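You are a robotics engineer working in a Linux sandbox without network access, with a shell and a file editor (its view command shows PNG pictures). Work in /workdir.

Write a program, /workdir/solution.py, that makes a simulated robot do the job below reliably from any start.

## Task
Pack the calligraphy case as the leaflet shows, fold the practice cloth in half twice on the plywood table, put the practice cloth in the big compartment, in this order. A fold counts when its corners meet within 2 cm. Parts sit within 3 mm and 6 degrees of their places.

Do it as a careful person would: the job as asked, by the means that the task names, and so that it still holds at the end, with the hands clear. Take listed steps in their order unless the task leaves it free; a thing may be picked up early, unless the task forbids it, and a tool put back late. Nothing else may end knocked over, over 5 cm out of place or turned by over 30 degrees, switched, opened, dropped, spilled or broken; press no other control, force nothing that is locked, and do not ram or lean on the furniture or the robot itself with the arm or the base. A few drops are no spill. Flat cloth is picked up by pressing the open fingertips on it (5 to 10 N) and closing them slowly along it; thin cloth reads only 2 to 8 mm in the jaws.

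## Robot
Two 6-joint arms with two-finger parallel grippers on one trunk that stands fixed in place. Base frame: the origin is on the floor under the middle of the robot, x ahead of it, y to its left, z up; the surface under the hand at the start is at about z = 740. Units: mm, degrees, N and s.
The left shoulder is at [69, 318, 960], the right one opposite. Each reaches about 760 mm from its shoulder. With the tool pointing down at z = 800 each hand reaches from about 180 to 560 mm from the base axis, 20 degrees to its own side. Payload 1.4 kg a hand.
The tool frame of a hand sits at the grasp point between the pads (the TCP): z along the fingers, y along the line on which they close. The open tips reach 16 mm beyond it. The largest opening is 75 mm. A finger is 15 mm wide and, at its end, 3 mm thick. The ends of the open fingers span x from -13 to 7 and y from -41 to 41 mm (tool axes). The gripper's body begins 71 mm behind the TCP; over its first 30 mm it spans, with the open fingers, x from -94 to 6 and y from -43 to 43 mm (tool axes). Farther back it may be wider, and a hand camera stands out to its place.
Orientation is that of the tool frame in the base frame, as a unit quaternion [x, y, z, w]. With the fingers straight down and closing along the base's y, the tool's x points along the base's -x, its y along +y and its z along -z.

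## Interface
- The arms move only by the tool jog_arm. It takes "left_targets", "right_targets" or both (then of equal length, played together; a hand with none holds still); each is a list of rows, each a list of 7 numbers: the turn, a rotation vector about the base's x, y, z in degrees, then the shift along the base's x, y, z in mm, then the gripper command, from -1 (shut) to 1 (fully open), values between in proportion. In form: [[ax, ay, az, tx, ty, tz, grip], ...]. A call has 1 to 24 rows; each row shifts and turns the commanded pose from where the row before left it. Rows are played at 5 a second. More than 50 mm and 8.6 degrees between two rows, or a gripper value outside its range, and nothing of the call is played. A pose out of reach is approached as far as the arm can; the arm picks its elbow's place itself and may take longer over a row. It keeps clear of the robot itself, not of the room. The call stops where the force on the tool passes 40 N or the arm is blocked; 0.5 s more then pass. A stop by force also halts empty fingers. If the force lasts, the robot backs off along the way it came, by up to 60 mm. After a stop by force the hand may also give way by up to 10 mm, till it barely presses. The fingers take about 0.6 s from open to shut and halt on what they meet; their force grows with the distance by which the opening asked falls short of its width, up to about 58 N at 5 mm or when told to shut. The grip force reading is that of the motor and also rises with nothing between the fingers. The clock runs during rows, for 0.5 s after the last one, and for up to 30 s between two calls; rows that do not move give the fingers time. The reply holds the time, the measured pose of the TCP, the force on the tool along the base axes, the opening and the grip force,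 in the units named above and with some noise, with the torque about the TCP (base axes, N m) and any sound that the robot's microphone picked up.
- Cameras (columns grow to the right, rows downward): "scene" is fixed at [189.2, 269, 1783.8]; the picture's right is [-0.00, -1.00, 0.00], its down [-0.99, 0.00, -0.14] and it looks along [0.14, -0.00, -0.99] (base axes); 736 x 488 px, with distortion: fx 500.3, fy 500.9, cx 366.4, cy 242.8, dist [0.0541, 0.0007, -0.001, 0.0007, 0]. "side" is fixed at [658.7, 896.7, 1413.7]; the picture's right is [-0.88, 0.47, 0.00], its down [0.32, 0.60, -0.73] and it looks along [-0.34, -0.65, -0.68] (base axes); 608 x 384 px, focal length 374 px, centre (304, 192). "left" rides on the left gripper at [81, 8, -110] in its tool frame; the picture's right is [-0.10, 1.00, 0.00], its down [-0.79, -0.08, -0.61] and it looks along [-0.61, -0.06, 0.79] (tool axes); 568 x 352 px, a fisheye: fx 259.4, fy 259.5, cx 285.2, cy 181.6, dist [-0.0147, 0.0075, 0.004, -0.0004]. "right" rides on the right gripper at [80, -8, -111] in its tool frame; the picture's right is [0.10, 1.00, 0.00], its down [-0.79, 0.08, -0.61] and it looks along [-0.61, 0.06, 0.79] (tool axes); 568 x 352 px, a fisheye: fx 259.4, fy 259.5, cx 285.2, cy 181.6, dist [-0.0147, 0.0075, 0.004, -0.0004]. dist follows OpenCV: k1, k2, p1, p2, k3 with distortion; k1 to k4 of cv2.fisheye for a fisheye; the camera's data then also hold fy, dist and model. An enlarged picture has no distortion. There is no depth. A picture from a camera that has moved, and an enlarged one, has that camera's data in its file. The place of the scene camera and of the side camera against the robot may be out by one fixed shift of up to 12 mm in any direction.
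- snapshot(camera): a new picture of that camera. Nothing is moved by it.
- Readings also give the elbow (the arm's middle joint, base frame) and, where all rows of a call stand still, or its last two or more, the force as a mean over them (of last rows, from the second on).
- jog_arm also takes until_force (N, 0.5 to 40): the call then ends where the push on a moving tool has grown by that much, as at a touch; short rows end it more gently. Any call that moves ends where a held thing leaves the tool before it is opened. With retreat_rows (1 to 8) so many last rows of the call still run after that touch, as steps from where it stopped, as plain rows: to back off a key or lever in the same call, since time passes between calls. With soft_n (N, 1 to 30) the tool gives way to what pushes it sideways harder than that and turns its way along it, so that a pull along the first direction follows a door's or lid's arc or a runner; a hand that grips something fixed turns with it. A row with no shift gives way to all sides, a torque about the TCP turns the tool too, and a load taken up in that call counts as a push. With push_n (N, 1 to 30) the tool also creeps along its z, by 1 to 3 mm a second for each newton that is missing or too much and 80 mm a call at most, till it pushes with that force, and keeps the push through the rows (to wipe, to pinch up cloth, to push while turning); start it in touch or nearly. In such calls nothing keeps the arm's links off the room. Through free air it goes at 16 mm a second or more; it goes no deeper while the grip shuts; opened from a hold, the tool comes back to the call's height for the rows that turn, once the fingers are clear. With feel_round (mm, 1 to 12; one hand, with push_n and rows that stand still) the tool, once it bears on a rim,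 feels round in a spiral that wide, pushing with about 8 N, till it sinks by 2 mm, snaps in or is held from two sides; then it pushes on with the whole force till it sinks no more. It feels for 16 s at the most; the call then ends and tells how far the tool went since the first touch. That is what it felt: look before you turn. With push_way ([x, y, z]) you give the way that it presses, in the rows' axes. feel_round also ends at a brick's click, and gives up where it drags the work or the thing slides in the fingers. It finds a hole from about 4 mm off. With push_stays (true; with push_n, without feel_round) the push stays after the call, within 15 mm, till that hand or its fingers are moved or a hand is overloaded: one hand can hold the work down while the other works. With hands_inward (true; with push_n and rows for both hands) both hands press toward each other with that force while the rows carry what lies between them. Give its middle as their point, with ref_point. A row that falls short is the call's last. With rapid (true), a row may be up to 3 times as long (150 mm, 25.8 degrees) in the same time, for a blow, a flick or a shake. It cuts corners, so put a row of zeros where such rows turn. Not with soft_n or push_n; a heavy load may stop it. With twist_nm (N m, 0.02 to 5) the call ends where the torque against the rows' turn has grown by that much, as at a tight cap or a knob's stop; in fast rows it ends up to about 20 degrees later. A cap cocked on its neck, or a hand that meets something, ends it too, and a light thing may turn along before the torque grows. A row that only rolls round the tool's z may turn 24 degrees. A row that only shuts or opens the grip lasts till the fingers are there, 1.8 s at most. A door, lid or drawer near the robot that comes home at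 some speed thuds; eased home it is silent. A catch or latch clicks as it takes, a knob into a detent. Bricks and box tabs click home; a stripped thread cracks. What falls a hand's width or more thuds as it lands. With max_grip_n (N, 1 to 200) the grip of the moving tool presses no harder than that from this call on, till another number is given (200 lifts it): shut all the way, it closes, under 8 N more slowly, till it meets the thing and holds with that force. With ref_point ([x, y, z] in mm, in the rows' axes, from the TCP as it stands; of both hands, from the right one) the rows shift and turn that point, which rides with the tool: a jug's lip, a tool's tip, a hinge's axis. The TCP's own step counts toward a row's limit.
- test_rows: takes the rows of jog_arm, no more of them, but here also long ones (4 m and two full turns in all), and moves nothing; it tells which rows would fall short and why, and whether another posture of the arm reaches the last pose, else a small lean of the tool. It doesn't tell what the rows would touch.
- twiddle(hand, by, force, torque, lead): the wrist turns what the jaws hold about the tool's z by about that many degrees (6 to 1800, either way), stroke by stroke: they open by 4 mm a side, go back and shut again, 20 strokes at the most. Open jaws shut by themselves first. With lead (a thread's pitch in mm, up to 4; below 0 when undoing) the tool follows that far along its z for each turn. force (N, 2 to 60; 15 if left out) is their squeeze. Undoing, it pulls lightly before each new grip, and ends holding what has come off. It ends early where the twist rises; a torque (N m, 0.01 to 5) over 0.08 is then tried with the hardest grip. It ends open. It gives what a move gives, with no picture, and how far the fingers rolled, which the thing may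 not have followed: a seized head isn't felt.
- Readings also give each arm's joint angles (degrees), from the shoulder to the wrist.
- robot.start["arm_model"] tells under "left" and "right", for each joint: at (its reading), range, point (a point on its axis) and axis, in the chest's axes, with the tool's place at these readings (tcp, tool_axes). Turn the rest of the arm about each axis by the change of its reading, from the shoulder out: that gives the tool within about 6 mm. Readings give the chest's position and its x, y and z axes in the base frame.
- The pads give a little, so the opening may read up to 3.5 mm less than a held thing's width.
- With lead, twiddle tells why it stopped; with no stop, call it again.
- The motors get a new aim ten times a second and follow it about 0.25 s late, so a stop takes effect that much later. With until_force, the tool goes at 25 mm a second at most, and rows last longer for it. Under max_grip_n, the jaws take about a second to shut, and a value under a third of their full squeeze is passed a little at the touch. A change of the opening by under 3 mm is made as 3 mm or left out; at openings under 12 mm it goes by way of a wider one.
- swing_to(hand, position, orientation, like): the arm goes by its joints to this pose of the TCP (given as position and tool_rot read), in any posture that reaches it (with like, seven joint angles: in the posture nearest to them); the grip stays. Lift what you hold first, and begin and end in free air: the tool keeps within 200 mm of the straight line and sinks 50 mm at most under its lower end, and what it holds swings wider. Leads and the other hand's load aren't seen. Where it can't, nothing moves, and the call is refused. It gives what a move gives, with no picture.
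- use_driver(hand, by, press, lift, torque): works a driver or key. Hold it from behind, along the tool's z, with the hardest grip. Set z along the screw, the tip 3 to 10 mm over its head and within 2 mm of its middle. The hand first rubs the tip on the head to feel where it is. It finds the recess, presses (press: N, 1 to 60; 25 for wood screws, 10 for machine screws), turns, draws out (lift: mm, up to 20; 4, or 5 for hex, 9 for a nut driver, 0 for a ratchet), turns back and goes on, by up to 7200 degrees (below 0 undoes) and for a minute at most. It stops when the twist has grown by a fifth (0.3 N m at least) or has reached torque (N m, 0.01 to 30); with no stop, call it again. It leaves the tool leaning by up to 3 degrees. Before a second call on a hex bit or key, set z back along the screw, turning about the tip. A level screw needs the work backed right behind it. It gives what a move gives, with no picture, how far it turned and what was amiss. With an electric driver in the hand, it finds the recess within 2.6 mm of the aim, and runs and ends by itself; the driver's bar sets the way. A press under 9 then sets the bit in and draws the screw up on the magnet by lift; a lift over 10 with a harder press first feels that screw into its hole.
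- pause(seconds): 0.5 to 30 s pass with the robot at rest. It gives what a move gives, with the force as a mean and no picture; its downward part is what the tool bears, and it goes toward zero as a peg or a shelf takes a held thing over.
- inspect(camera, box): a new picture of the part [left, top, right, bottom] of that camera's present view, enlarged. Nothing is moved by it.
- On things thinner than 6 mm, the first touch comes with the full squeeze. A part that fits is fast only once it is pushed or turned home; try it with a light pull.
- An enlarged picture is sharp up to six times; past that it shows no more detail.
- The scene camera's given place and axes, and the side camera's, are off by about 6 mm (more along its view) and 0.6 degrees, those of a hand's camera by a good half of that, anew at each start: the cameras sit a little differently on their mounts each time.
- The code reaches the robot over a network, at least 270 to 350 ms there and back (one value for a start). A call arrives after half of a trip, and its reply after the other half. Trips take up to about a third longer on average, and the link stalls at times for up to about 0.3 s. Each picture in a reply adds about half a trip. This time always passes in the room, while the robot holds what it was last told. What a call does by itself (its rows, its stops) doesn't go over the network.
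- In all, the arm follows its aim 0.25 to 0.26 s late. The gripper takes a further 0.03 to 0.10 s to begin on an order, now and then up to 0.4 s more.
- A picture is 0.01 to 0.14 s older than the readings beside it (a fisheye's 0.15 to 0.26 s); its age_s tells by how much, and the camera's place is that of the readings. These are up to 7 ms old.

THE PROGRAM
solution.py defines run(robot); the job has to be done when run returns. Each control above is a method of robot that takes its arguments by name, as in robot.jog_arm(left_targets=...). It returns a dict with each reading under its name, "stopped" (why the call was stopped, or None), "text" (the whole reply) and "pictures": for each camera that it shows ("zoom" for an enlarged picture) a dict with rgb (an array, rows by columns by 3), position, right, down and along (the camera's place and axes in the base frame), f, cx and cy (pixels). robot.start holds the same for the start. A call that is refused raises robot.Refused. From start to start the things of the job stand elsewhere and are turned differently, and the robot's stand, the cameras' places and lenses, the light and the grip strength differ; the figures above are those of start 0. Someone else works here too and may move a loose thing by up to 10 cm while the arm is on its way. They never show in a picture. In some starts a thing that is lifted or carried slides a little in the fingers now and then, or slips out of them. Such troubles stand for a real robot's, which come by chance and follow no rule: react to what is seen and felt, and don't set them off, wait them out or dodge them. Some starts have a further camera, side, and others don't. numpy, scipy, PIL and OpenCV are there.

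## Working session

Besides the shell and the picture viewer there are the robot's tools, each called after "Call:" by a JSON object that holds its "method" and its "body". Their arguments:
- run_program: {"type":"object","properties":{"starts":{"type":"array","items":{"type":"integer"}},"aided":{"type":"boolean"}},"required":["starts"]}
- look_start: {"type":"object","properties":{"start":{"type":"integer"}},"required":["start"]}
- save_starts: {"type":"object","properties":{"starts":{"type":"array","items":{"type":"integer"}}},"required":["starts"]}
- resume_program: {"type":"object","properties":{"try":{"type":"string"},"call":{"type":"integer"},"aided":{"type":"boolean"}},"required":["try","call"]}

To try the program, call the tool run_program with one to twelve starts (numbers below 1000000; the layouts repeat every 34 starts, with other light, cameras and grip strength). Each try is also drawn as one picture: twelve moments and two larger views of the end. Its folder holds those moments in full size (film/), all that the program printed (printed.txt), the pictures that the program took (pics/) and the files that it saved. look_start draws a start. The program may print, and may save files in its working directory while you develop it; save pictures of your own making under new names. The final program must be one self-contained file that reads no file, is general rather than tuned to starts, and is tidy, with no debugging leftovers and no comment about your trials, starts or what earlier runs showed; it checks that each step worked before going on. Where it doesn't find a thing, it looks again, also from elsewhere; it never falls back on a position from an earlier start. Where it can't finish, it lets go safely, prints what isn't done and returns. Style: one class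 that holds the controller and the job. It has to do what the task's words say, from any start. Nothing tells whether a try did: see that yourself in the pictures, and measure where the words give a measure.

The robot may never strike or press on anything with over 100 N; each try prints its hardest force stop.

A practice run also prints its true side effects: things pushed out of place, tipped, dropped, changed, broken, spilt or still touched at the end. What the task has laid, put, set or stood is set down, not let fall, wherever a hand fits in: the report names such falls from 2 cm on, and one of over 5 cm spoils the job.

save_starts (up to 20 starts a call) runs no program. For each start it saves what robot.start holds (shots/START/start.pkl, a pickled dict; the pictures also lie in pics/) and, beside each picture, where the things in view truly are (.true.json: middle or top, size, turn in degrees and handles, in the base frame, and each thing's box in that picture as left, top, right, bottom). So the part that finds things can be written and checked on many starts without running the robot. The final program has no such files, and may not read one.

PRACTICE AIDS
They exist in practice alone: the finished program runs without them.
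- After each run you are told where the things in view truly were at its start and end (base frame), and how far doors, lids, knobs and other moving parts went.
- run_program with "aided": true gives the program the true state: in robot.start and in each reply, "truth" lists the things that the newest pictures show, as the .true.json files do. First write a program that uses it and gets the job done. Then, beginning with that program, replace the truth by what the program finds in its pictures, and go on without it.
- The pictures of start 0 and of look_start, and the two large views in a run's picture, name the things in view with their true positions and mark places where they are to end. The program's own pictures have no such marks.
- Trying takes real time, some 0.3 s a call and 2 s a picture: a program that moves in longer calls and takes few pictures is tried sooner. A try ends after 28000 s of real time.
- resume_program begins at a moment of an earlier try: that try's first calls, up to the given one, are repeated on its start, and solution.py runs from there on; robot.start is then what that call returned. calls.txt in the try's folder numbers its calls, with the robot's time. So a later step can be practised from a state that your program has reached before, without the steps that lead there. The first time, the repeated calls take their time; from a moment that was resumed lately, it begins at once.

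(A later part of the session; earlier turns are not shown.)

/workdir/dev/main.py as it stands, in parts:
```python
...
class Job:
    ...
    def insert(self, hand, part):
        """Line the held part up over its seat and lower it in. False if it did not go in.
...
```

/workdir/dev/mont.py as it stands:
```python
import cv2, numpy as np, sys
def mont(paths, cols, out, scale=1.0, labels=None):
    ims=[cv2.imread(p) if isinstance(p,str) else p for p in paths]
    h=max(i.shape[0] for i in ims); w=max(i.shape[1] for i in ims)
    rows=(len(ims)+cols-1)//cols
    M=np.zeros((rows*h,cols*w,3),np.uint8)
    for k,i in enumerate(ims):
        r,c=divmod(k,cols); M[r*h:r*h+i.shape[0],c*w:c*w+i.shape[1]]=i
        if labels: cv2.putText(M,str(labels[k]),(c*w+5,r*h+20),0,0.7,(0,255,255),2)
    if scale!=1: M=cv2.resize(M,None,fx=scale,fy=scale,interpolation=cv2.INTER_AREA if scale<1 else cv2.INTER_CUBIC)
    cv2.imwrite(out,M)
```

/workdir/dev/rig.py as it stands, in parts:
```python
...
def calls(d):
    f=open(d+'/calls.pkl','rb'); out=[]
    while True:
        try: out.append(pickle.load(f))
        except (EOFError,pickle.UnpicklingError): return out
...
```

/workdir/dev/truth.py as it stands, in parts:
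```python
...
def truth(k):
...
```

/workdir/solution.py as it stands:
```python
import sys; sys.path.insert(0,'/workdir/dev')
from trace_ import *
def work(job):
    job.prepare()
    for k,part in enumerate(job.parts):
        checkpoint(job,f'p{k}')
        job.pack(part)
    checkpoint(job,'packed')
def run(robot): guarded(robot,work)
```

```bash
cd /workdir; cat dev/rig.py dev/lab.py dev/t22.py dev/why.py dev/world.py dev/truth.py; cat dev/l.py dev/m.py dev/zm.py dev/moved.py; ls runs/016_start35 | head -40
```

```text
"""dev only: recording proxy, replay, tracing, drawing"""
import os
os.environ['OMP_NUM_THREADS']=os.environ['OPENBLAS_NUM_THREADS']='1'
import sys,pickle,time,copy,functools,traceback,numpy as np,cv2
sys.path.insert(0,'/workdir/dev')
import main as M
from main import *
np.set_printoptions(precision=2,suppress=True,linewidth=220)
def pack(r):
    r=dict(r); r['pictures']={k:{**p,'rgb':cv2.imencode('.png',p['rgb'],[cv2.IMWRITE_PNG_COMPRESSION,1])[1]} for k,p in (r.get('pictures') or {}).items()}; return r
def unpack(r):
    r=dict(r); r['pictures']={k:{**p,'rgb':cv2.imdecode(p['rgb'],1)} for k,p in (r.get('pictures') or {}).items()}; return r
STATE=Record(f=None,n=0,t=0,truth={},depth=0,job=None)
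def log(*a):
    print(f'[{STATE.n:3d} {STATE.t:5.0f}]'+' '*STATE.depth,*a,file=STATE.f or sys.stdout,flush=True)
def seen(r):
    STATE.t=r.get('time_s',STATE.t)
    if r.get('truth'): STATE.truth=r['truth']
class Recorder:
    def __init__(s,robot):
        s.robot=robot; s.start=robot.start; s.Refused=robot.Refused; s.f=open('calls.pkl','wb'); pickle.dump(('start',{},pack(s.start)),s.f); STATE.f=open('log.txt','w'); seen(s.start)
    def __getattr__(s,name):
        def call(**kw):
            try: r=getattr(s.robot,name)(**kw)
            except s.Refused as e:
                log('REFUSED',name,e); pickle.dump((name,kw,str(e)),s.f); s.f.flush(); raise
            STATE.n+=1; seen(r); pickle.dump((name,kw,pack(r)),s.f); s.f.flush()
            if r.get('stopped') or 'out of reach' in r.get('text',''): log('STOP',name,r['text'][:300].replace('\n',' | '))
            return r
        return call
def calls(d):
    f=open(d+'/calls.pkl','rb'); out=[]
    while True:
        try: out.append(pickle.load(f))
        except (EOFError,pickle.UnpicklingError): return out
class Done(BaseException): pass
class Replay:
    class Refused(Exception): pass
    def __init__(s,d,until=None): s.c=calls(d); s.start=unpack(s.c[0][2]); s.k=0; s.until=until; STATE.n=0; seen(s.start)
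    def __getattr__(s,name):
        def call(**kw):
            s.k+=1
            if s.k>=len(s.c) or s.c[s.k][0]!=name or (s.until and STATE.n>=s.until): raise Done(s.k,name)
            r=s.c[s.k][2]
            if isinstance(r,str): raise s.Refused(r)
            STATE.n+=1; seen(r); return unpack(r)
        return call
def after(owner,name,fn,before=None):
    old=getattr(owner,name); static=isinstance(getattr(owner,'__dict__',{}).get(name),staticmethod)
    @functools.wraps(old)
    def new(*a,**k):
        pre=before(*a,**k) if before else None
        r=old(*a,**k)
        try: fn(r,*a,**k) if not before else fn(r,pre,*a,**k)
        except Exception: log('trace error',traceback.format_exc())
        return r
    setattr(owner,name,staticmethod(new) if static else new)
def draw(view,bodies,scale=1,others=(),colour=(0,255,0)):
    im=cv2.resize(view.picture['rgb'][:,:,::-1],None,fx=scale,fy=scale,interpolation=cv2.INTER_CUBIC)
    for b in bodies:
        for u in outline(view,b,3/scale,[*bodies,*others]).uv: cv2.circle(im,tuple(int(round(x*16)) for x in (u+.5)*scale-.5),8,colour,-1,cv2.LINE_AA,4)
    return im
LAST=Record(fit=None,n=0)
def keep(r,*a,**k): LAST.fit=r; LAST.n+=1
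after(M,'align',keep)
def pre(s,hand,view,*a,**k): LAST.n=0; return view.carrier.pose,time.process_time(),np.sqrt(np.diag(s.tool_doubt(hand)[1]))
after(Job,'localise',lambda r,p,s,hand,view,*a,**k:log('localise',hand,r,'tries',LAST.n,LAST.fit.count,LAST.fit.share,'corr',untwist(inverse(p[0])@view.carrier.pose),'sd',p[2],'cpu',round(time.process_time()-p[1],2)),pre)
after(Job,'find_mount',lambda r,s,hand,*a:log('mount',hand,r,origin(s.arms[hand].mount),untwist(inverse(s.arms[hand].given_mount)@s.arms[hand].mount)))
after(Job,'find_furniture',lambda r,s:log('case',untwist(s.case.pose),'board',untwist(s.board.pose),LAST.fit.share,'cam',untwist(inverse(camera_pose(s.robot.start['pictures']['scene']))@s.overhead.pose)))
def moved(r,s,paths,*a,**k):
    for h,p in paths.items():
        T=np.reshape(p,(-1,4,4))[-1]; N=s.tool(h); arm=s.arms[h]
        log('move',h,'' if r else 'STOPPED','to',origin(T).round(1),'err',(origin(N)-origin(T)).round(1),untwist(N@inverse(T))[:3].round(1),'lead',(backward(h,arm.command)-arm.q).round(1),'gap',arm.gap)
after(Job,'move',moved)
from rig import *
import re
def start_number(): return int(re.search(r'start(\d+)',os.getcwd()).group(1))
class Lab(Job):
    shots=0
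    def setup(s):
        for h in SIDE: s.park(h)
        s.find_furniture(); b=origin(s.board.pose)
        c=s.true('calligraphy case',s.robot.start['truth']); 
        s.tw=s.case.pose@inverse(shift([*c['centre'][:2],740])) if c else s.case.pose@inverse(shift([*(np.array(s.true('big compartment')['top'][:2])-(0,95)),740]))
        for dx in(-110,130): s.scene_view(b+(dx,-20,0),520)
        for h in ('right','left'): s.calibrate(h); s.park(h)
    def true(s,name,t=None):
        x=[x for x in (t or STATE.truth) if x['name']==name]; return x[0] if x else None
    def corners(s): return apply(s.tw,s.true('practice cloth')['own_corners'])
    def shot(s,tag,centre=None,width=600,cam='scene'):
        if cam=='scene': p=s.scene_view(centre,width).picture
        elif cam=='side':
            if 'side' not in s.robot.start['pictures']: return
            L=s.robot.start['pictures']['side']; X_=apply(inverse(camera_pose(L)),centre); size=np.array(L['rgb'].shape[1::-1]); box=size*min(1,width*L['f']/X_[2]/size[0]); c=np.clip(pixels(L,X_)-box/2,0,size-box)
            p=s.robot.inspect(camera='side',box=np.r_[c,c+box].astype(int).tolist())['pictures']['zoom']
        else: p=s.robot.snapshot(camera=cam)['pictures'][cam]
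        cv2.imwrite(f'x{s.shots:02d}_{tag}.png',p['rgb'][:,:,::-1]); s.shots+=1
        c=s.true('practice cloth')
        if c: log(tag,np.array(c['own_corners']).round().astype(int).tolist(),c.get('lies_open'),c['top_z'])
    def tip_pose(s,P,R):
        T=R.copy(); T[:3,3]=P-R[:3,2]*16+UP*5.6*abs(R[2,0]); return T
    def clear(s,hand,T):
        pts=apply(T,np.vstack([block(108,124,-120,-62,(-42,0)),block(30,30,-125,-95,(81,8*SIDE[hand]))]))
        return ~((pts[...,0]<172)&(pts[...,2]<905)).any(-1)
    def pinch_pose(s,hand,P,closing):
        best=None
        for yaw in (closing-90,closing+90):
            for tilt in range(-35,46,5):
                T=s.tip_pose(P,hand_pose((0,0,0),yaw,tilt)); m=s.reach_margin(hand,T)
                cost=abs(tilt)+0.1*abs(true_links(hand,T,s.arms[hand].errors)[5])+max(0,8-m)*3
                if m>1 and s.clear(hand,T) and (best is None or cost<best[0]): best=cost,T,yaw,tilt
        log('pinch pose',hand,P,best[2:]); return best[1]
    def reachable(s,hand,P,R):
        az=heading(P-shoulder(hand))
        for t in range(0,60,3):
            T=s.tip_pose(P,turn(Z,az)@turn(Y,-t)@turn(Z,-az)@R)
            if s.reach_margin(hand,T)>3: return T
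        raise RuntimeError(f'{hand} {P}')
    def pinch(s,poses,gap,force=7):
        for h,T in poses.items():
            s.swing(h,lift(110)@T)
        g={h:gap/37.5-1 for h in poses}
        s.move({h:[lift(z)@T for z in(70,40,20)] for h,T in poses.items()},20,g)
        s.move({h:[lift(z)@T for z in(10,2)] for h,T in poses.items()},5)
        still=lambda n:{h:np.repeat(s.arms[h].command[None],n,0) for h in poses}
        s.send(still(16),{h:np.r_[[g[h]]*6,np.linspace(g[h],-1,9)[1:],-1,-1] for h in poses},push_n=force,push_way=[0,0,-1])
        for h in poses: log('pinched',h,s.arms[h].gap,origin(s.tool(h))-origin(poses[h]),untwist(s.tool(h)@inverse(poses[h]))[:3])
    def unpress(s,hands):
        s.send({h:lift(np.array([15,30,45.]))@s.arms[h].command for h in hands})
        for h in hands: s.swing(h,forward(h,s.arms[h].q))
from world import *
import re
class Fake:
    start=start(0)
def describe(j,p,plan):
    T=p.pose@plan.entry.pose; arm=j.arms[plan.hand]; arm.hold=inverse(plan.grasp.pose); place,final=j.destination(p,plan); U=place@plan.grasp.pose
    return place,final,('' if plan.entry is plan.grasp else f'ASKEW({p.name} {untwist(inverse(plan.grasp.pose)@plan.entry.pose).round().astype(int).tolist()} span {plan.entry.span:.0f})')+f"{plan.hand[0]}{angle_between(T[:3,2],-UP):.0f}>{angle_between(U[:3,2],-UP):.0f}"+('' if final else 'B' if place[1,3]>j.board.pose[1,3]-130 else 'C')
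for k in map(int,sys.argv[1:]):
    j=Job(Fake); W=world(truth(k)); j.case.pose,j.board.pose,j.rails.pose=W.case.pose,W.board.pose,W.board.pose
    pic=start(k)['pictures']['scene']; v=make_view(pic,Record(pose=camera_pose(pic)),white=white_point(pic['rgb'])); j.leaflet.pose=find_leaflet(v,j.case)
    for p,w in zip(j.parts,W.parts): p.pose=w.pose
    out=[]; t0=time.process_time()
    for p in j.parts:
        st=[]
        for _ in range(5):
            try: plan=j.plan(p)
            except RuntimeError:
                F=j.obstacles(p); T=p.pose@np.array([g.pose for g in p.grasps]); m=np.minimum(j.reach_margin('left',T),j.reach_margin('left',lift(14)@T))
                room=np.array([(headroom(F,apply(t,hand_points(g.width,10)[0]))-hand_points(g.width,10)[1]).min() for t,g in zip(T,p.grasps)])
                st.append(f'NONE({p.name} at {origin(p.pose).round()} r={norm(origin(p.pose)[:2]-(60,300)):.0f} lean {angle_between(p.pose[:3,2],UP):.0f} margin {m[room>0].max(initial=-99):.0f}/{m.max():.0f} room {room[m>2.5].max(initial=-99):.1f})'); break
            place,final,txt=describe(j,p,plan); st.append(txt); p.pose=place
            if final: break
        p.pose=j.seats(p)[0] if not final else lift(-p.drop)@p.pose; p.packed=True; out.append(' '.join(st))
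    print(k,' | '.join(o for o in out if 'NONE' in o or 'ASKEW' in o or o.count('>')!=2 or max(map(int,re.findall(r'\d+',o)))>30),flush=True)
"""why are the grasps of a part infeasible: why.py RUN partindex"""
from trace_ import *
import glob
class R:
    class Refused(Exception): pass
    def test_rows(s,**k): return {'text':''}
def load(run,tag):
    d=sorted(glob.glob(f'/workdir/runs/{run}*'))[0]; r=R(); r.start=unpack(pickle.load(open(d+'/calls.pkl','rb'))[2]); j=Job(r); restore(j,glob.glob(f'{d}/ck_*_{tag}.pkl')[0]); return j
def why(j,part,hand='left',n=10):
    field=j.obstacles(part); T=part.pose@np.array([g.pose for g in part.grasps]); tilt=angle_between(T[:,:3,2],-UP)
    m=np.minimum(j.reach_margin(hand,T),j.reach_margin(hand,lift(14)@T)); rows=[]
    for g,P,t,mm in zip(part.grasps,T,tilt,m):
        if t<70:
            pts,keep=hand_points(g.span,10); h=headroom(field,apply(P,pts))-keep; rows.append((min(mm-2,h.min()),round(t),round(mm,1),round(h.min(),1),pts[h.argmin()].round(),origin(g.pose).round(),g.cost,true_links(hand,P,j.arms[hand].errors).round()))
    for r in sorted(rows,key=lambda r:-r[0])[:n]: print(*r[1:])
if __name__=='__main__':
    j=load(sys.argv[1],'p'+sys.argv[2]); part=j.parts[int(sys.argv[2])]; print(pose(part.pose),part.pose[:3,2]); why(j,part)
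from rig import *
from truth import truth,start
NAME={'beige writing brush':0,'brown writing brush':1,'brass paperweight':2,'seal paste pot':4,'ink stone':5,'paste pot cover':6,'ink stone cover':7,'stone seal':8,'black ink bottle':9}
PARTS=make_parts()
def world(t,tw=np.eye(4)):
    """bodies at their true poses (lying parts may be the wrong way round)"""
    b=[x for x in t if x['name']=='calligraphy parts board'][0]; B=tw@shift([*b['centre'][:2],740])@turn(Z,(b['yaw']+45)%90-45)
    c=[x for x in t if x['name']=='big compartment'][0]; C=tw@shift([c['top'][0],c['top'][1]-95,740])
    board,rails,case=Record(shape=BOARD,pose=B),Record(shape=RAILS,pose=B),Record(shape=CASE,pose=C)
    F=height_field([board,rails,case]); P=[copy.copy(p) for p in PARTS]
    for x in t:
        if x['name'] in NAME:
            k=NAME[x['name']]; k+=P[k].pose is not None; p=P[k]; T=tw@shift(x['centre'])@turn(Z,x['yaw']+90)
            if x['tilt']>60 and k>1: T=T@p.stances[1]
            if x['tilt']>60 and k>7: T=tw@shift(x['centre'])@turn(Z,x['yaw']+90)@p.stances[1]
            p.pose=settled(p,T,F); p.true=x
    return Record(board=board,rails=rails,case=case,parts=P,field=F)
import json, glob, pickle, numpy as np
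def truth(k):
    out=[]
    for c in ['scene','side','left','right']:
        try: t=json.load(open(f'/workdir/shots/{k}/pics/000_{c}.true.json'))['things']
        except FileNotFoundError: continue
        for x in t:
            key=(x['name'],tuple(x.get('centre',x.get('top'))))
            if key not in [(y['name'],tuple(y.get('centre',y.get('top')))) for y in out]: out.append(x)
    return out
def start(k): return pickle.load(open(f'/workdir/shots/{k}/start.pkl','rb'))
import sys,re,glob
d=sorted(glob.glob(f'/workdir/runs/{sys.argv[1]}*'))[0]; a,b=int(sys.argv[2]),int(sys.argv[3]); pat=sys.argv[4] if len(sys.argv)>4 else '.'; w=int(sys.argv[5]) if len(sys.argv)>5 else 200
for l in open(d+'/log.txt'):
    m=re.match(r'\[ *(\d+)',l)
    if m and a<=int(m[1])<=b and re.search(pat,l):
        l=re.sub(r'np.float64\(([^)]*)\)',r'\1',l.rstrip()); l=re.sub(r'\[ +','[',l); l=re.sub(r' +',' ',l); l=re.sub(r'\.0?(?=[ ,\])])','',l); print(l[:w])
import sys,glob,os; sys.path.insert(0,'/workdir/dev')
from mont import mont
fs=[f for a in sys.argv[3:] for f in sorted(glob.glob(a))]
mont(fs,int(sys.argv[1]),'/workdir/view/a.png',float(sys.argv[2]),[os.path.basename(f)[:-4] for f in fs])
"""montage of the pictures of given calls: zm.py RUN cols scale n n n"""
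from rig import *
import glob
d=sorted(glob.glob(f'/workdir/runs/{sys.argv[1]}*'))[0]; cols=int(sys.argv[2]); sc=float(sys.argv[3]); want=[int(a) for a in sys.argv[4:]]
f=open(d+'/calls.pkl','rb'); n=-1; ims={}
while n<max(want):
    name,kw,r=pickle.load(f)
    if isinstance(r,str): continue
    n+=1
    if n in want:
        im=cv2.resize(list(unpack(r)['pictures'].values())[0]['rgb'][:,:,::-1],None,fx=sc,fy=sc,interpolation=cv2.INTER_AREA if sc<1 else cv2.INTER_CUBIC).copy(); cv2.putText(im,str(n),(4,18),0,0.6,(0,255,255),2); ims[n]=im
ims=[ims[n] for n in want]; h=max(i.shape[0] for i in ims); w=max(i.shape[1] for i in ims)
out=np.zeros((h*-(-len(ims)//cols),w*cols,3),np.uint8)
for k,i in enumerate(ims): out[k//cols*h:k//cols*h+i.shape[0],k%cols*w:k%cols*w+i.shape[1]]=i
cv2.imwrite('/workdir/view/b.png',out)
"""when did things move in an aided run"""
from rig import *
import glob
d=sorted(glob.glob(f'/workdir/runs/{sys.argv[1]}*'))[0]; pat=sys.argv[2]; last={}
f=open(d+'/calls.pkl','rb'); n=-1
while True:
    try: name,kw,r=pickle.load(f)
    except Exception: break
    if isinstance(r,str): continue
    n+=1
    for x in r.get('truth') or []:
        if pat in x['name']:
            p=np.array(x.get('centre',x.get('top'))); k=x['name']
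            if k not in last or norm(p-last[k])>float(sys.argv[3]): print(n,name,k,p,x.get('yaw'),x.get('lies_open')); last[k]=p
calls.pkl
calls.txt
ck_508_packed.pkl
film
film.png
log.txt
ov
pics
printed.txt
solution.py
```

View /workdir/start0/pics/000_scene.png

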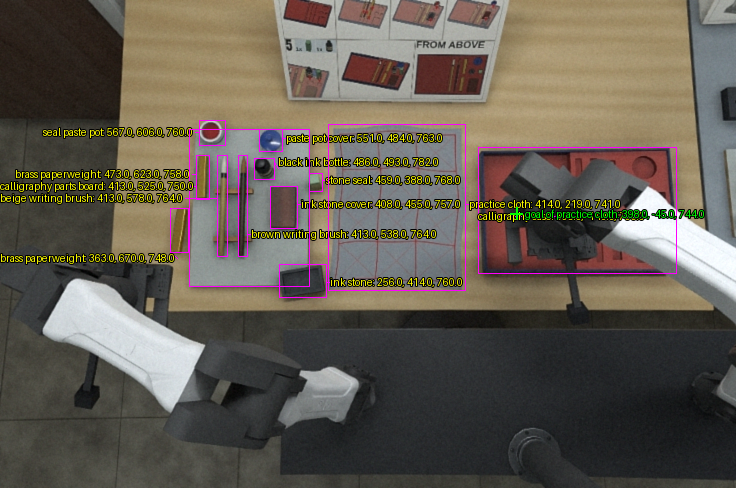

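```bash
cd /workdir; for r in 010_start13 011_start0 011_start34 012_start3 017_start3; do echo $r; ls runs/$r | tr '\n' ' '; echo; done; cat runs/017_start3/solution.py; python dev/l.py 017 0 999 '^(?!.*(move|localise))' 220
```

```text
010_start13
calls.pkl calls.txt film film.png log.txt pics printed.txt solution.py 
011_start0
calls.pkl calls.txt film film.png log.txt pics printed.txt solution.py x00_flat.png x01_shut.png x02_shut.png x03_up.png x04_up.png x05_down.png x06_down.png x07_down.png 
011_start34
calls.pkl calls.txt film film.png log.txt pics printed.txt solution.py x00_flat.png x01_shut.png x02_shut.png 
012_start3
calls.pkl calls.txt film film.png log.txt pics printed.txt solution.py 
017_start3
calls.txt film film.png map.pkl pics printed.txt solution.py 
import sys; sys.path.insert(0,'/workdir/dev')
from rig import *
def run(robot):
    job=Job(robot); rng=np.random.default_rng(1); out=[]
    for hand in SIDE: job.swing(hand, forward(hand, PARKED * [SIDE[hand], 1, 1, 1, 1, 1]))
    hand='left'; job.swing(hand,hand_pose((400,330,860)))
    arm=job.arms[hand]; shown=0
    while len(out)<500:
        T=hand_pose((rng.uniform(190,320),rng.uniform(60,560),rng.uniform(755,830)),rng.uniform(-110,130),rng.uniform(-30,40))
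        q=backward(hand,T)
        if np.isnan(q).any() or np.minimum(q-JOINT_LOW,JOINT_HIGH-q).min()<2: continue
        P=forward(hand,np.linspace(backward(hand,arm.command),q,7))
        rows=np.c_[untwist(P[1:]@inverse(P[:-1]))[:,:3],np.diff(origin(P),axis=0),np.ones(6)]
        r=robot.test_rows(left_targets=rows.tolist())
        if shown<2 and 'body' in r['text'] or len(out)==0: print({k:v for k,v in r.items()}); shown+=1
        out.append((T,r['text']))
    pickle.dump(out,open('map.pkl','wb'))Traceback (most recent call last):
  File "/workdir/dev/l.py", line 3, in <module>
    for l in open(d+'/log.txt'):
             ~~~~^^^^^^^^^^^^^^
FileNotFoundError: [Errno 2] No such file or directory: '/workdir/runs/017_start3/log.txt'
```

```bash
cd /workdir/dev; python - <<'E'
from truth import *
for k in range(34):
    t=truth(k); c=[x for x in t if x['name']=='practice cloth'][0]; C=np.array(c['own_corners'])
    on=[x['name'].split()[-1]+str(int(x['centre'][1]-C[:,1].max())) for x in t if 'centre' in x and x['name'] not in('practice cloth',) and C[:,0].min()-30<x['centre'][0]<C[:,0].max()+30 and C[:,1].min()<x['centre'][1]<C[:,1].max()+25 and 'leaflet' not in x['name']]
    print(k,C[:,:2].round().astype(int).tolist(),on)
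print(c)
E
```

```text
0 [[240, 364], [237, 90], [580, 82], [583, 355]] ['seal24']
1 [[240, 214], [237, -60], [580, -68], [583, 205]] ['seal23']
2 [[240, 314], [237, 40], [580, 32], [583, 305]] []
3 [[240, 314], [237, 40], [580, 32], [583, 305]] []
4 [[240, 314], [237, 40], [580, 32], [583, 305]] []
5 [[290, 364], [287, 90], [630, 82], [633, 355]] ['seal23']
6 [[190, 314], [187, 40], [530, 32], [533, 305]] []
7 [[190, 412], [190, 139], [531, 132], [533, 405]] []
8 [[240, 314], [237, 40], [580, 32], [583, 305]] []
9 [[190, 214], [187, -60], [530, -68], [533, 205]] []
10 [[290, 314], [287, 40], [630, 32], [633, 305]] ['stone22']
11 [[190, 264], [187, -10], [530, -18], [533, 255]] []
12 [[290, 314], [287, 41], [630, 32], [633, 305]] ['stone20', 'seal23']
13 [[240, 364], [237, 90], [580, 82], [583, 355]] ['seal19']
14 [[240, 314], [237, 40], [580, 32], [583, 305]] ['stone24', 'seal23']
15 [[240, 364], [237, 90], [580, 82], [583, 355]] ['pot22']
16 [[340, 314], [337, 40], [680, 32], [683, 305]] ['seal-16']
17 [[190, 264], [187, -10], [530, -18], [533, 255]] []
18 [[190, 214], [188, -60], [531, -67], [533, 205]] []
19 [[190, 313], [187, 41], [530, 32], [532, 304]] []
20 [[240, 313], [239, 40], [578, 33], [583, 305]] []
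21 [[240, 264], [237, -10], [580, -18], [583, 255]] []
22 [[190, 363], [187, 90], [530, 82], [533, 355]] ['stone20']
23 [[190, 264], [187, -10], [530, -18], [533, 255]] ['seal21']
24 [[290, 314], [287, 40], [630, 32], [633, 305]] []
25 [[190, 264], [187, -10], [530, -18], [533, 255]] []
26 [[240, 314], [238, 40], [581, 32], [583, 305]] ['pot20']
27 [[240, 314], [237, 40], [580, 32], [583, 305]] []
28 [[190, 264], [187, -10], [530, -18], [533, 255]] ['seal24']
29 [[240, 414], [237, 140], [580, 132], [583, 405]] ['stone23', 'seal24']
30 [[240, 364], [237, 90], [580, 82], [583, 355]] []
31 [[290, 363], [288, 91], [630, 83], [630, 354]] []
32 [[290, 264], [287, -10], [630, -18], [633, 255]] ['seal-19']
33 [[240, 314], [237, 40], [581, 32], [583, 305]] []
{'name': 'practice cloth', 'centre': [414.0, 169.0, 741.0], 'corners': [[240.0, 314.0, 741.0], [237.0, 40.0, 741.0], [581.0, 32.0, 741.0], [583.0, 305.0, 741.0]], 'top_z': 745.0, 'own_corners': [[240.0, 314.0, 741.0], [237.0, 40.0, 741.0], [581.0, 32.0, 741.0], [583.0, 305.0, 741.0]], 'lies_open': 1.0, 'box': [236, 154, 482, 385]}
```

```bash
cd /workdir; cat runs/011_start0/solution.py; python dev/l.py 011_start0 0 999 '^(?!.*(move|localise))' 220; python dev/m.py 4 0.5 'runs/011_start0/x0*.png'; cat runs/010_start13/solution.py | head -60
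```

```text
import sys; sys.path.insert(0,'/workdir/dev')
from lab import *
def run(robot):
    j=Lab(Recorder(robot)); j.setup(); v=start_number()//34
    j.shot('flat',origin(j.case.pose)+(16,359,0),700)
    C=j.corners(); C=C[np.argsort(C[:,0])]; near=C[:2][np.argsort(C[:2,1])]; mid=C.mean(0)
    gap,ang,inx,iny=[(30,0,12,15),(30,0,21,15),(36,45,15,15),(30,90,12,12)][v]
    P={}; poses={}
    for h,c in zip(('right','left'),near):
        sg=-SIDE[h]; P[h]=np.array([c[0]+inx,c[1]+sg*iny,741.]); poses[h]=j.pinch_pose(h,P[h],ang*sg)
    j.pinch(poses,gap)
    for h in P: j.shot('shut',cam=h)
    j.unpress(P); R={h:poses[h]@shift([0,0,0]) for h in P}
    for h in R: R[h]=R[h].copy(); R[h][:3,3]=0
    at=lambda h,x,z,dy=0:j.reachable(h,np.array([x,P[h][1]+dy,740+z]),R[h])
    x0=P['left'][0]
    j.move({h:[at(h,x0+10,80),at(h,x0+20,140),at(h,x0+20,190)] for h in P},20)
    j.shot('up',mid,700); j.shot('up',mid+(0,0,50),800,'side')
    C=j.corners(); far=C[np.argsort(C[:,0])][2:]; far=dict(zip(('right','left'),far[np.argsort(far[:,1])]))
    def way(h):
        e=far[h][0]-8; dy=far[h][1]-SIDE[h]*iny-P[h][1]
        return [at(h,e-165,165,dy/2),at(h,e-110,125,dy),at(h,e-55,75,dy),at(h,e-15,28,dy),at(h,e,8,dy)]
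    j.move({h:way(h) for h in P},15)
    j.shot('down',mid,600,'side')
    for h in P: j.shot('down',cam=h)
    j.send({h:np.repeat(j.arms[h].command[None],4,0) for h in P},{h:np.linspace(-1,-0.2,5)[1:] for h in P})
    j.move({h:[shift((10,0,20))@j.tool(h),shift((0,0,80))@j.tool(h)] for h in P},15)
    for h in P: j.park(h)
    j.shot('done',mid,600); j.shot('done',mid,600,'side')
    if v==0:
        h='left'; j.swing(h,hand_pose((330,300,830)))
        r=j.robot.test_rows(left_targets=[[0,0,0,-5,0,0,1]]*24); log(r)
    log('end')
[5 4] case [0 -0 -0.07 397.68 -142.19 740 ] board [0 0 -0.06 413.74 523.53 740 ] [0.97 0.76] cam [0.13 -0.86 0.12 1.25 0.52 14.14]
[10 12] mount right 0.9320260523170825 [78.4 -7.99 -102.87] [-0.16 0.1 0.04 -0.72 -2.58 7.46]
[21 27] mount left 0.9091693054821531 [75.88 7.89 -109.91] [-0.15 -0.09 -0.16 -0.99 5.05 4.32]
[37 48] flat [[240, 364, 741], [237, 90, 741], [580, 82, 741], [583, 355, 741]] 1 743.0
[37 48] pinch pose right [248.96 103 741 ] (90, 0)
[37 48] pinch pose left [252.3 347 741 ] (90, 0)
[42 61] STOP jog_arm time_s: 61.2 | left_position: [254.5, 336.7, 757.4] | left_tool_rot: [0.727, -0.684, 0.013, 0.047] | left_contact_force: [-0.1, -0.5, 1.4] | left_mean force: [-1.48, -0.46, 9.92] | left_ft_torque: [0
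[42 61] pinched right 16.7 [1.87 -0.95 6.15] [-0.03 -0.45 -0.23]
[42 61] pinched left 18.8 [-1.01 -6.13 0.68] [-1.9 -0.35 -0.02]
[43 61] shut [[242, 361, 741], [245, 90, 741], [568, 78, 741], [572, 351, 741]] 1 752.0
[44 61] shut [[242, 361, 741], [244, 91, 741], [569, 78, 741], [572, 351, 741]] 1 752.0
[49 69] up [[167, 226, 736], [274, 89, 926], [511, 49, 757], [495, 307, 741]] 0.76 932.0
[50 69] up [[168, 225, 736], [274, 89, 926], [511, 49, 757], [495, 307, 741]] 0.76 932.0
[52 76] down [[281, 122, 741], [504, 48, 755], [520, 49, 755], [494, 308, 741]] 0.54 786.0
[53 76] down [[281, 122, 741], [504, 48, 755], [520, 49, 755], [494, 308, 741]] 0.54 786.0
[54 76] down [[281, 122, 741], [504, 48, 755], [520, 49, 755], [494, 308, 741]] 0.54 786.0
import sys; sys.path.insert(0,'/workdir/dev')
from rig import *
def run(robot):
    j=Job(Recorder(robot))
    for h in SIDE: j.park(h)
    j.find_furniture()
    b=origin(j.board.pose)
    for dx,dy in((-110,0),(130,0)): j.scene_view(b+(dx,dy-20,0),520)
    for h in ('right','left'):
        j.calibrate(h)
        c=j.case.pose if h=='right' else j.board.pose
        for k in range(4):
            T=j.gaze(h,apply(c,(j.random.uniform(-80,80),j.random.uniform(-130,100),0)),150,j.random.uniform(-60,60),j.random.uniform(0,25))
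            j.move({h:[T]},rest=2); j.localise(h,j.hand_view(h),j.landmarks())
            j.move({h:[lift(-15)@T,lift(-30)@T]},pace=10); j.localise(h,j.hand_view(h),j.landmarks())
        j.park(h)
```

View /workdir/view/a.png

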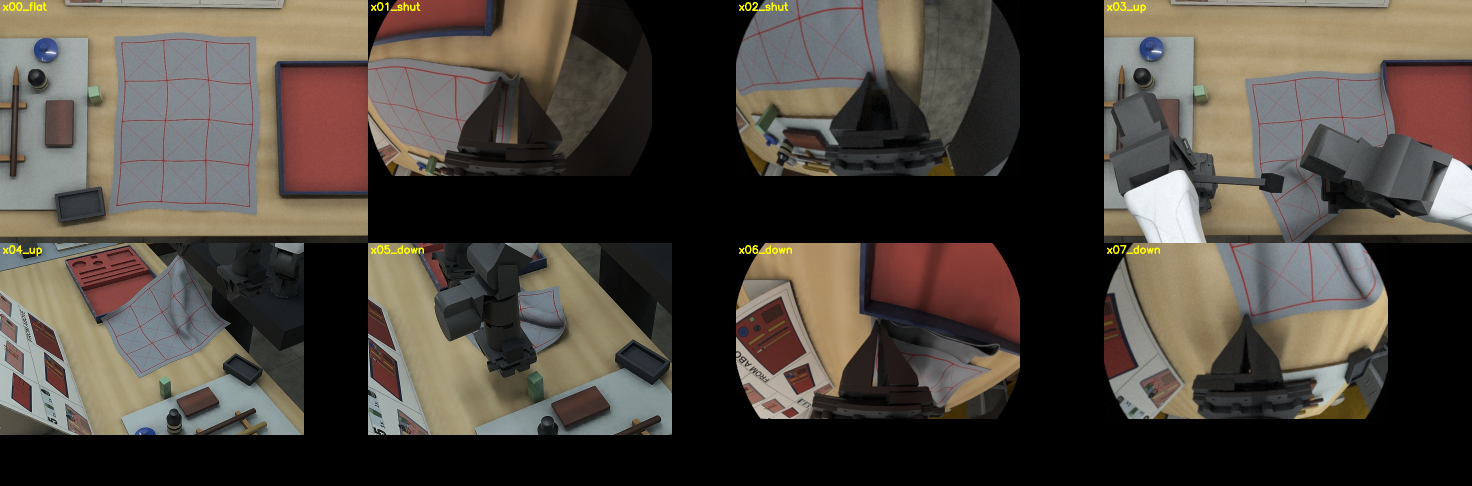

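```bash
cd /workdir; python - <<'E'
import sys; sys.path.insert(0,'dev')
from rig import *
for s in (0,34,68,102):
    c=calls(f'runs/011_start{s}')
    for n,(name,kw,r) in enumerate(c):
        if 'push_n' in kw: print(s,n,r['stopped'],'|',r['text'][-420:].replace('\n',' | '), r['left_mean force'] if 'left_mean force' in r else '', r.get('right_mean force'))
E
for s in 34 68 102; do python dev/l.py 011_start$s 37 999 '^(?!.*(move|localise|STOP))' 220; done; grep -h "push_n" runs/00[89]*/solution.py | head; cat runs/009_start0/solution.py
```

```text
0 42 stopped in row 9 (right hand): the held thing left the tool; the commanded pose is now the measured one | 8.3, 58.2, 0.0, 67.0, 51.3, 88.9, -20.1] | right_elbow: [150.0, -73.0, 1099.0] | left joints allow a turn about the tool's z of: [200.0, -40.0] | right joints allow a turn about the tool's z of: [140.0, -20.0] | chest position: [-0.2, 0.1, 960.0] | chest axes: [[1.0, 0.0, 0.0001], [0.0, 1.0, 0.0001], [-0.0001, -0.0001, 1.0]] | stopped in row 9 (right hand): the held thing left the tool; the commanded pose is now the measured one [-1.48, -0.46, 9.92] [-1.32, -4.39, 7.05]
34 44 None | ght_ft_torque: [0.0, 0.02, -0.02] | right_finger_gap: 8.1 | right_gripper_force: 37.2 | right_joint angles: [66.9, 59.3, 0.0, 65.1, 51.1, 88.8, -21.7] | right_elbow: [157.2, -72.9, 1095.1] | left joints allow a turn about the tool's z of: [200.0, -40.0] | right joints allow a turn about the tool's z of: [50.0, -30.0] | chest position: [-0.3, -0.1, 960.0] | chest axes: [[1.0, 0.0, 0.0002], [0.0, 1.0, 0.0002], [-0.0002, -0.0002, 1.0]] [-1.51, -0.13, 10.01] [-2.11, -4.08, 8.19]
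68 43 None | _ft_torque: [-0.1, -0.11, -0.02] | right_finger_gap: 2.2 | right_gripper_force: 57.7 | right_joint angles: [57.7, 46.7, 0.0, 92.0, 32.8, 82.2, 104.0] | right_elbow: [173.0, -121.1, 1141.1] | left joints allow a turn about the tool's z of: [160.0, -90.0] | right joints allow a turn about the tool's z of: [10.0, -10.0] | chest position: [-0.2, -0.2, 960.0] | chest axes: [[1.0, 0.0, 0.0002], [0.0, 1.0, 0.0002], [-0.0002, -0.0002, 1.0]] [0.3, -1.16, 9.57] [-2.55, -3.97, 8.59]
102 43 stopped in row 10 (left hand): the held thing left the tool; the commanded pose is now the measured one | les: [55.7, 63.9, 0.0, 60.7, 59.8, 73.2, 55.9] | right_elbow: [205.1, -86.9, 1076.0] | left joints allow a turn about the tool's z of: [110.0, -130.0] | right joints allow a turn about the tool's z of: [60.0, -180.0] | chest position: [0.1, -0.1, 960.1] | chest axes: [[1.0, 0.0, 0.0], [0.0, 1.0, 0.0001], [0.0, -0.0001, 1.0]] | stopped in row 10 (left hand): the held thing left the tool; the commanded pose is now the measured one [0.32, -0.84, 9.81] [-3.52, -5.89, 8.7]
[39 48] flat [[240, 364, 741], [237, 90, 741], [580, 82, 741], [583, 355, 741]] 1 743.0
[39 48] pinch pose right [266.42 110.56 741 ] (90, 0)
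[39 48] pinch pose left [269.22 354.56 741 ] (90, 0)
[44 63] pinched right 8.1 [0.28 2.24 2.5 ] [0.63 -0.63 0.14]
[44 63] pinched left 0 [-1.98 -4.86 1.25] [-1.39 -0.13 -0.37]
[45 63] shut [[242, 361, 741], [245, 96, 741], [572, 78, 741], [579, 352, 741]] 1 755.0
[46 63] shut [[242, 361, 741], [245, 96, 741], [572, 78, 741], [579, 352, 741]] 1 755.0
[38 48] flat [[240, 364, 741], [237, 90, 741], [580, 82, 741], [583, 355, 741]] 1 743.0
[38 48] pinch pose right [250.77 112.69 741 ] (-45, -5)
[38 48] pinch pose left [254.48 356.68 741 ] (45, -5)
[43 63] pinched right 2.2 [3.79 13.08 1.48] [3.46 -0.87 0.02]
[43 63] pinched left 0 [-3.57 -7.31 1.03] [-2.1 0.87 0.31]
[44 63] shut [[247, 354, 741], [258, 119, 740], [573, 81, 741], [577, 354, 741]] 1 753.0
[45 63] shut [[247, 354, 741], [258, 119, 740], [573, 81, 741], [577, 354, 741]] 1 753.0
[50 71] up [[177, 194, 733], [275, 101, 918], [529, 48, 754], [477, 309, 741]] 0.72 939.0
[51 71] up [[177, 194, 733], [275, 101, 918], [529, 48, 754], [477, 309, 741]] 0.72 939.0
[53 78] down [[317, 85, 741], [519, 69, 745], [563, 56, 742], [446, 301, 741]] 0.48 790.0
[54 78] down [[317, 85, 741], [519, 69, 744], [563, 56, 742], [446, 301, 741]] 0.48 790.0
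[55 78] down [[317, 85, 741], [519, 69, 744], [563, 56, 742], [446, 301, 741]] 0.48 790.0
[60 89] done [[316, 82, 741], [520, 74, 761], [562, 55, 741], [446, 302, 741]] 0.48 789.0
[61 89] done [[316, 82, 741], [520, 74, 761], [562, 55, 741], [446, 302, 741]] 0.48 789.0
[61 89] end
[38 48] flat [[240, 364, 741], [237, 90, 741], [580, 82, 741], [583, 355, 741]] 1 743.0
[38 48] pinch pose right [244.67 107.48 741 ] (0, -15)
[38 48] pinch pose left [248.63 357.47 741 ] (0, -10)
[43 66] pinched right 13.8 [-1.2 5.92 4.73] [1.86 1.69 -0.7 ]
[43 66] pinched left 13.1 [-6.51 -2.54 1.64] [-0.21 1.73 0.14]
[44 66] shut [[239, 365, 741], [235, 105, 741], [576, 82, 741], [581, 356, 741]] 1 748.0
[45 66] shut [[239, 365, 741], [235, 104, 741], [576, 82, 741], [581, 356, 741]] 1 747.0
[50 74] up [[238, 367, 741], [235, 101, 741], [574, 82, 741], [581, 356, 741]] 1 743.0
[51 74] up [[238, 367, 741], [235, 101, 741], [574, 82, 741], [581, 356, 741]] 1 743.0
[54 83] down [[238, 367, 741], [235, 99, 741], [575, 82, 741], [581, 356, 741]] 1 742.0
[55 83] down [[238, 367, 741], [235, 99, 741], [575, 82, 741], [581, 356, 741]] 1 742.0
[56 83] down [[238, 367, 741], [235, 99, 741], [575, 82, 741], [581, 356, 741]] 1 742.0
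        x.send(h,[x.cmd[h]]*8,push_n=7); x.shot(h,tag+'press')
        x.send(h,[x.cmd[h]]*12,grip=np.r_[np.linspace(g,-1,10),-1,-1],push_n=7); x.shot(h,tag+'shut'); x.shot('side',tag+'shut',p,300)
import sys; sys.path.insert(0,'/workdir/dev')
from exp import *
def run(robot):
    x=X(robot); h='left'; x.park('right')
    C=np.array(x.T('practice cloth')['own_corners']); mid=C.mean(0); x.log(x.T('practice cloth'))
    def fold(a,b,yaw,gap,tag):
        d=(b-a)/np.linalg.norm(b-a); L=np.linalg.norm(b-a); m=8+gap/2
        p=a+d*m; g=gap/37.5-1
        x.swing(h,tool(p+[0,0,110],yaw)); x.line(h,tool(p+[0,0,30],yaw),grip=g)
        x.line(h,tool(p+[0,0,14],yaw),step=5)
        x.send(h,[x.cmd[h]]*8,push_n=7); x.shot(h,tag+'press')
        x.send(h,[x.cmd[h]]*12,grip=np.r_[np.linspace(g,-1,10),-1,-1],push_n=7); x.shot(h,tag+'shut'); x.shot('side',tag+'shut',p,300)
        x.line(h,tool(p+[0,0,64],yaw),step=10); x.shot('side',tag+'lift',mid,700)
        x.swing(h,tool(p+d*15+[0,0,60],yaw))
        R=L/2-m
        c=a+d*L/2
        arc=lambda t:tool(c-d*R*np.cos(t)+[0,0,16+R*0.8*np.sin(t)],yaw)
        x.send(h,[arc(t) for t in np.radians(np.linspace(35,90,8))]); x.shot('side',tag+'top',mid,700)
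        x.send(h,[arc(t) for t in np.radians(np.linspace(97,175,12))]); x.shot('side',tag+'down',mid,700)
        x.send(h,[x.cmd[h]]*5,grip=np.linspace(-1,g,5)); x.line(h,pose(p=(0,0,80))@x.cmd[h]); x.park(h)
        x.shot('side',tag+'done',mid,700); x.shot('scene',tag+'done',mid,700)
    fold((C[1]+C[2])/2,(C[0]+C[3])/2,0,50,'f1')
    fold((C[0]*3+C[1])/4,(C[3]*3+C[2])/4,-80,50,'f2')
```

```bash
cd /workdir; python - <<'E'
import cv2,numpy as np
a=cv2.imread('runs/011_start0/x04_up.png')[10:290,170:480]; b=cv2.imread('runs/011_start0/x06_down.png')[100:352,200:520]; c=cv2.imread('runs/011_start0/x01_shut.png')[90:300,150:400]
import glob
print(glob.glob('runs/011_start68/x*'))
f=lambda i:cv2.resize(i,None,fx=560/i.shape[0],fy=560/i.shape[0],interpolation=cv2.INTER_CUBIC)
cv2.imwrite('view/a.png',np.hstack([f(a),f(b),f(c)]))
E
python dev/m.py 2 1 'runs/011_start68/x08*' 'runs/011_start68/x09*'; cp view/a.png view/b.png; python - <<'E'
import cv2,numpy as np
a=cv2.imread('/workdir/runs/011_start0/x04_up.png')[10:290,170:480]; b=cv2.imread('/workdir/runs/011_start0/x06_down.png')[100:352,200:520]; c=cv2.imread('/workdir/runs/011_start0/x01_shut.png')[90:300,150:400]
f=lambda i:cv2.resize(i,None,fx=480/i.shape[0],fy=480/i.shape[0],interpolation=cv2.INTER_CUBIC)
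cv2.imwrite('/workdir/view/a.png',np.hstack([f(a),f(b),f(c)]))
E
```

```text
['runs/011_start68/x02_shut.png', 'runs/011_start68/x07_down.png', 'runs/011_start68/x03_up.png', 'runs/011_start68/x05_down.png', 'runs/011_start68/x09_done.png', 'runs/011_start68/x01_shut.png', 'runs/011_start68/x04_up.png', 'runs/011_start68/x00_flat.png', 'runs/011_start68/x08_done.png', 'runs/011_start68/x06_down.png']
```

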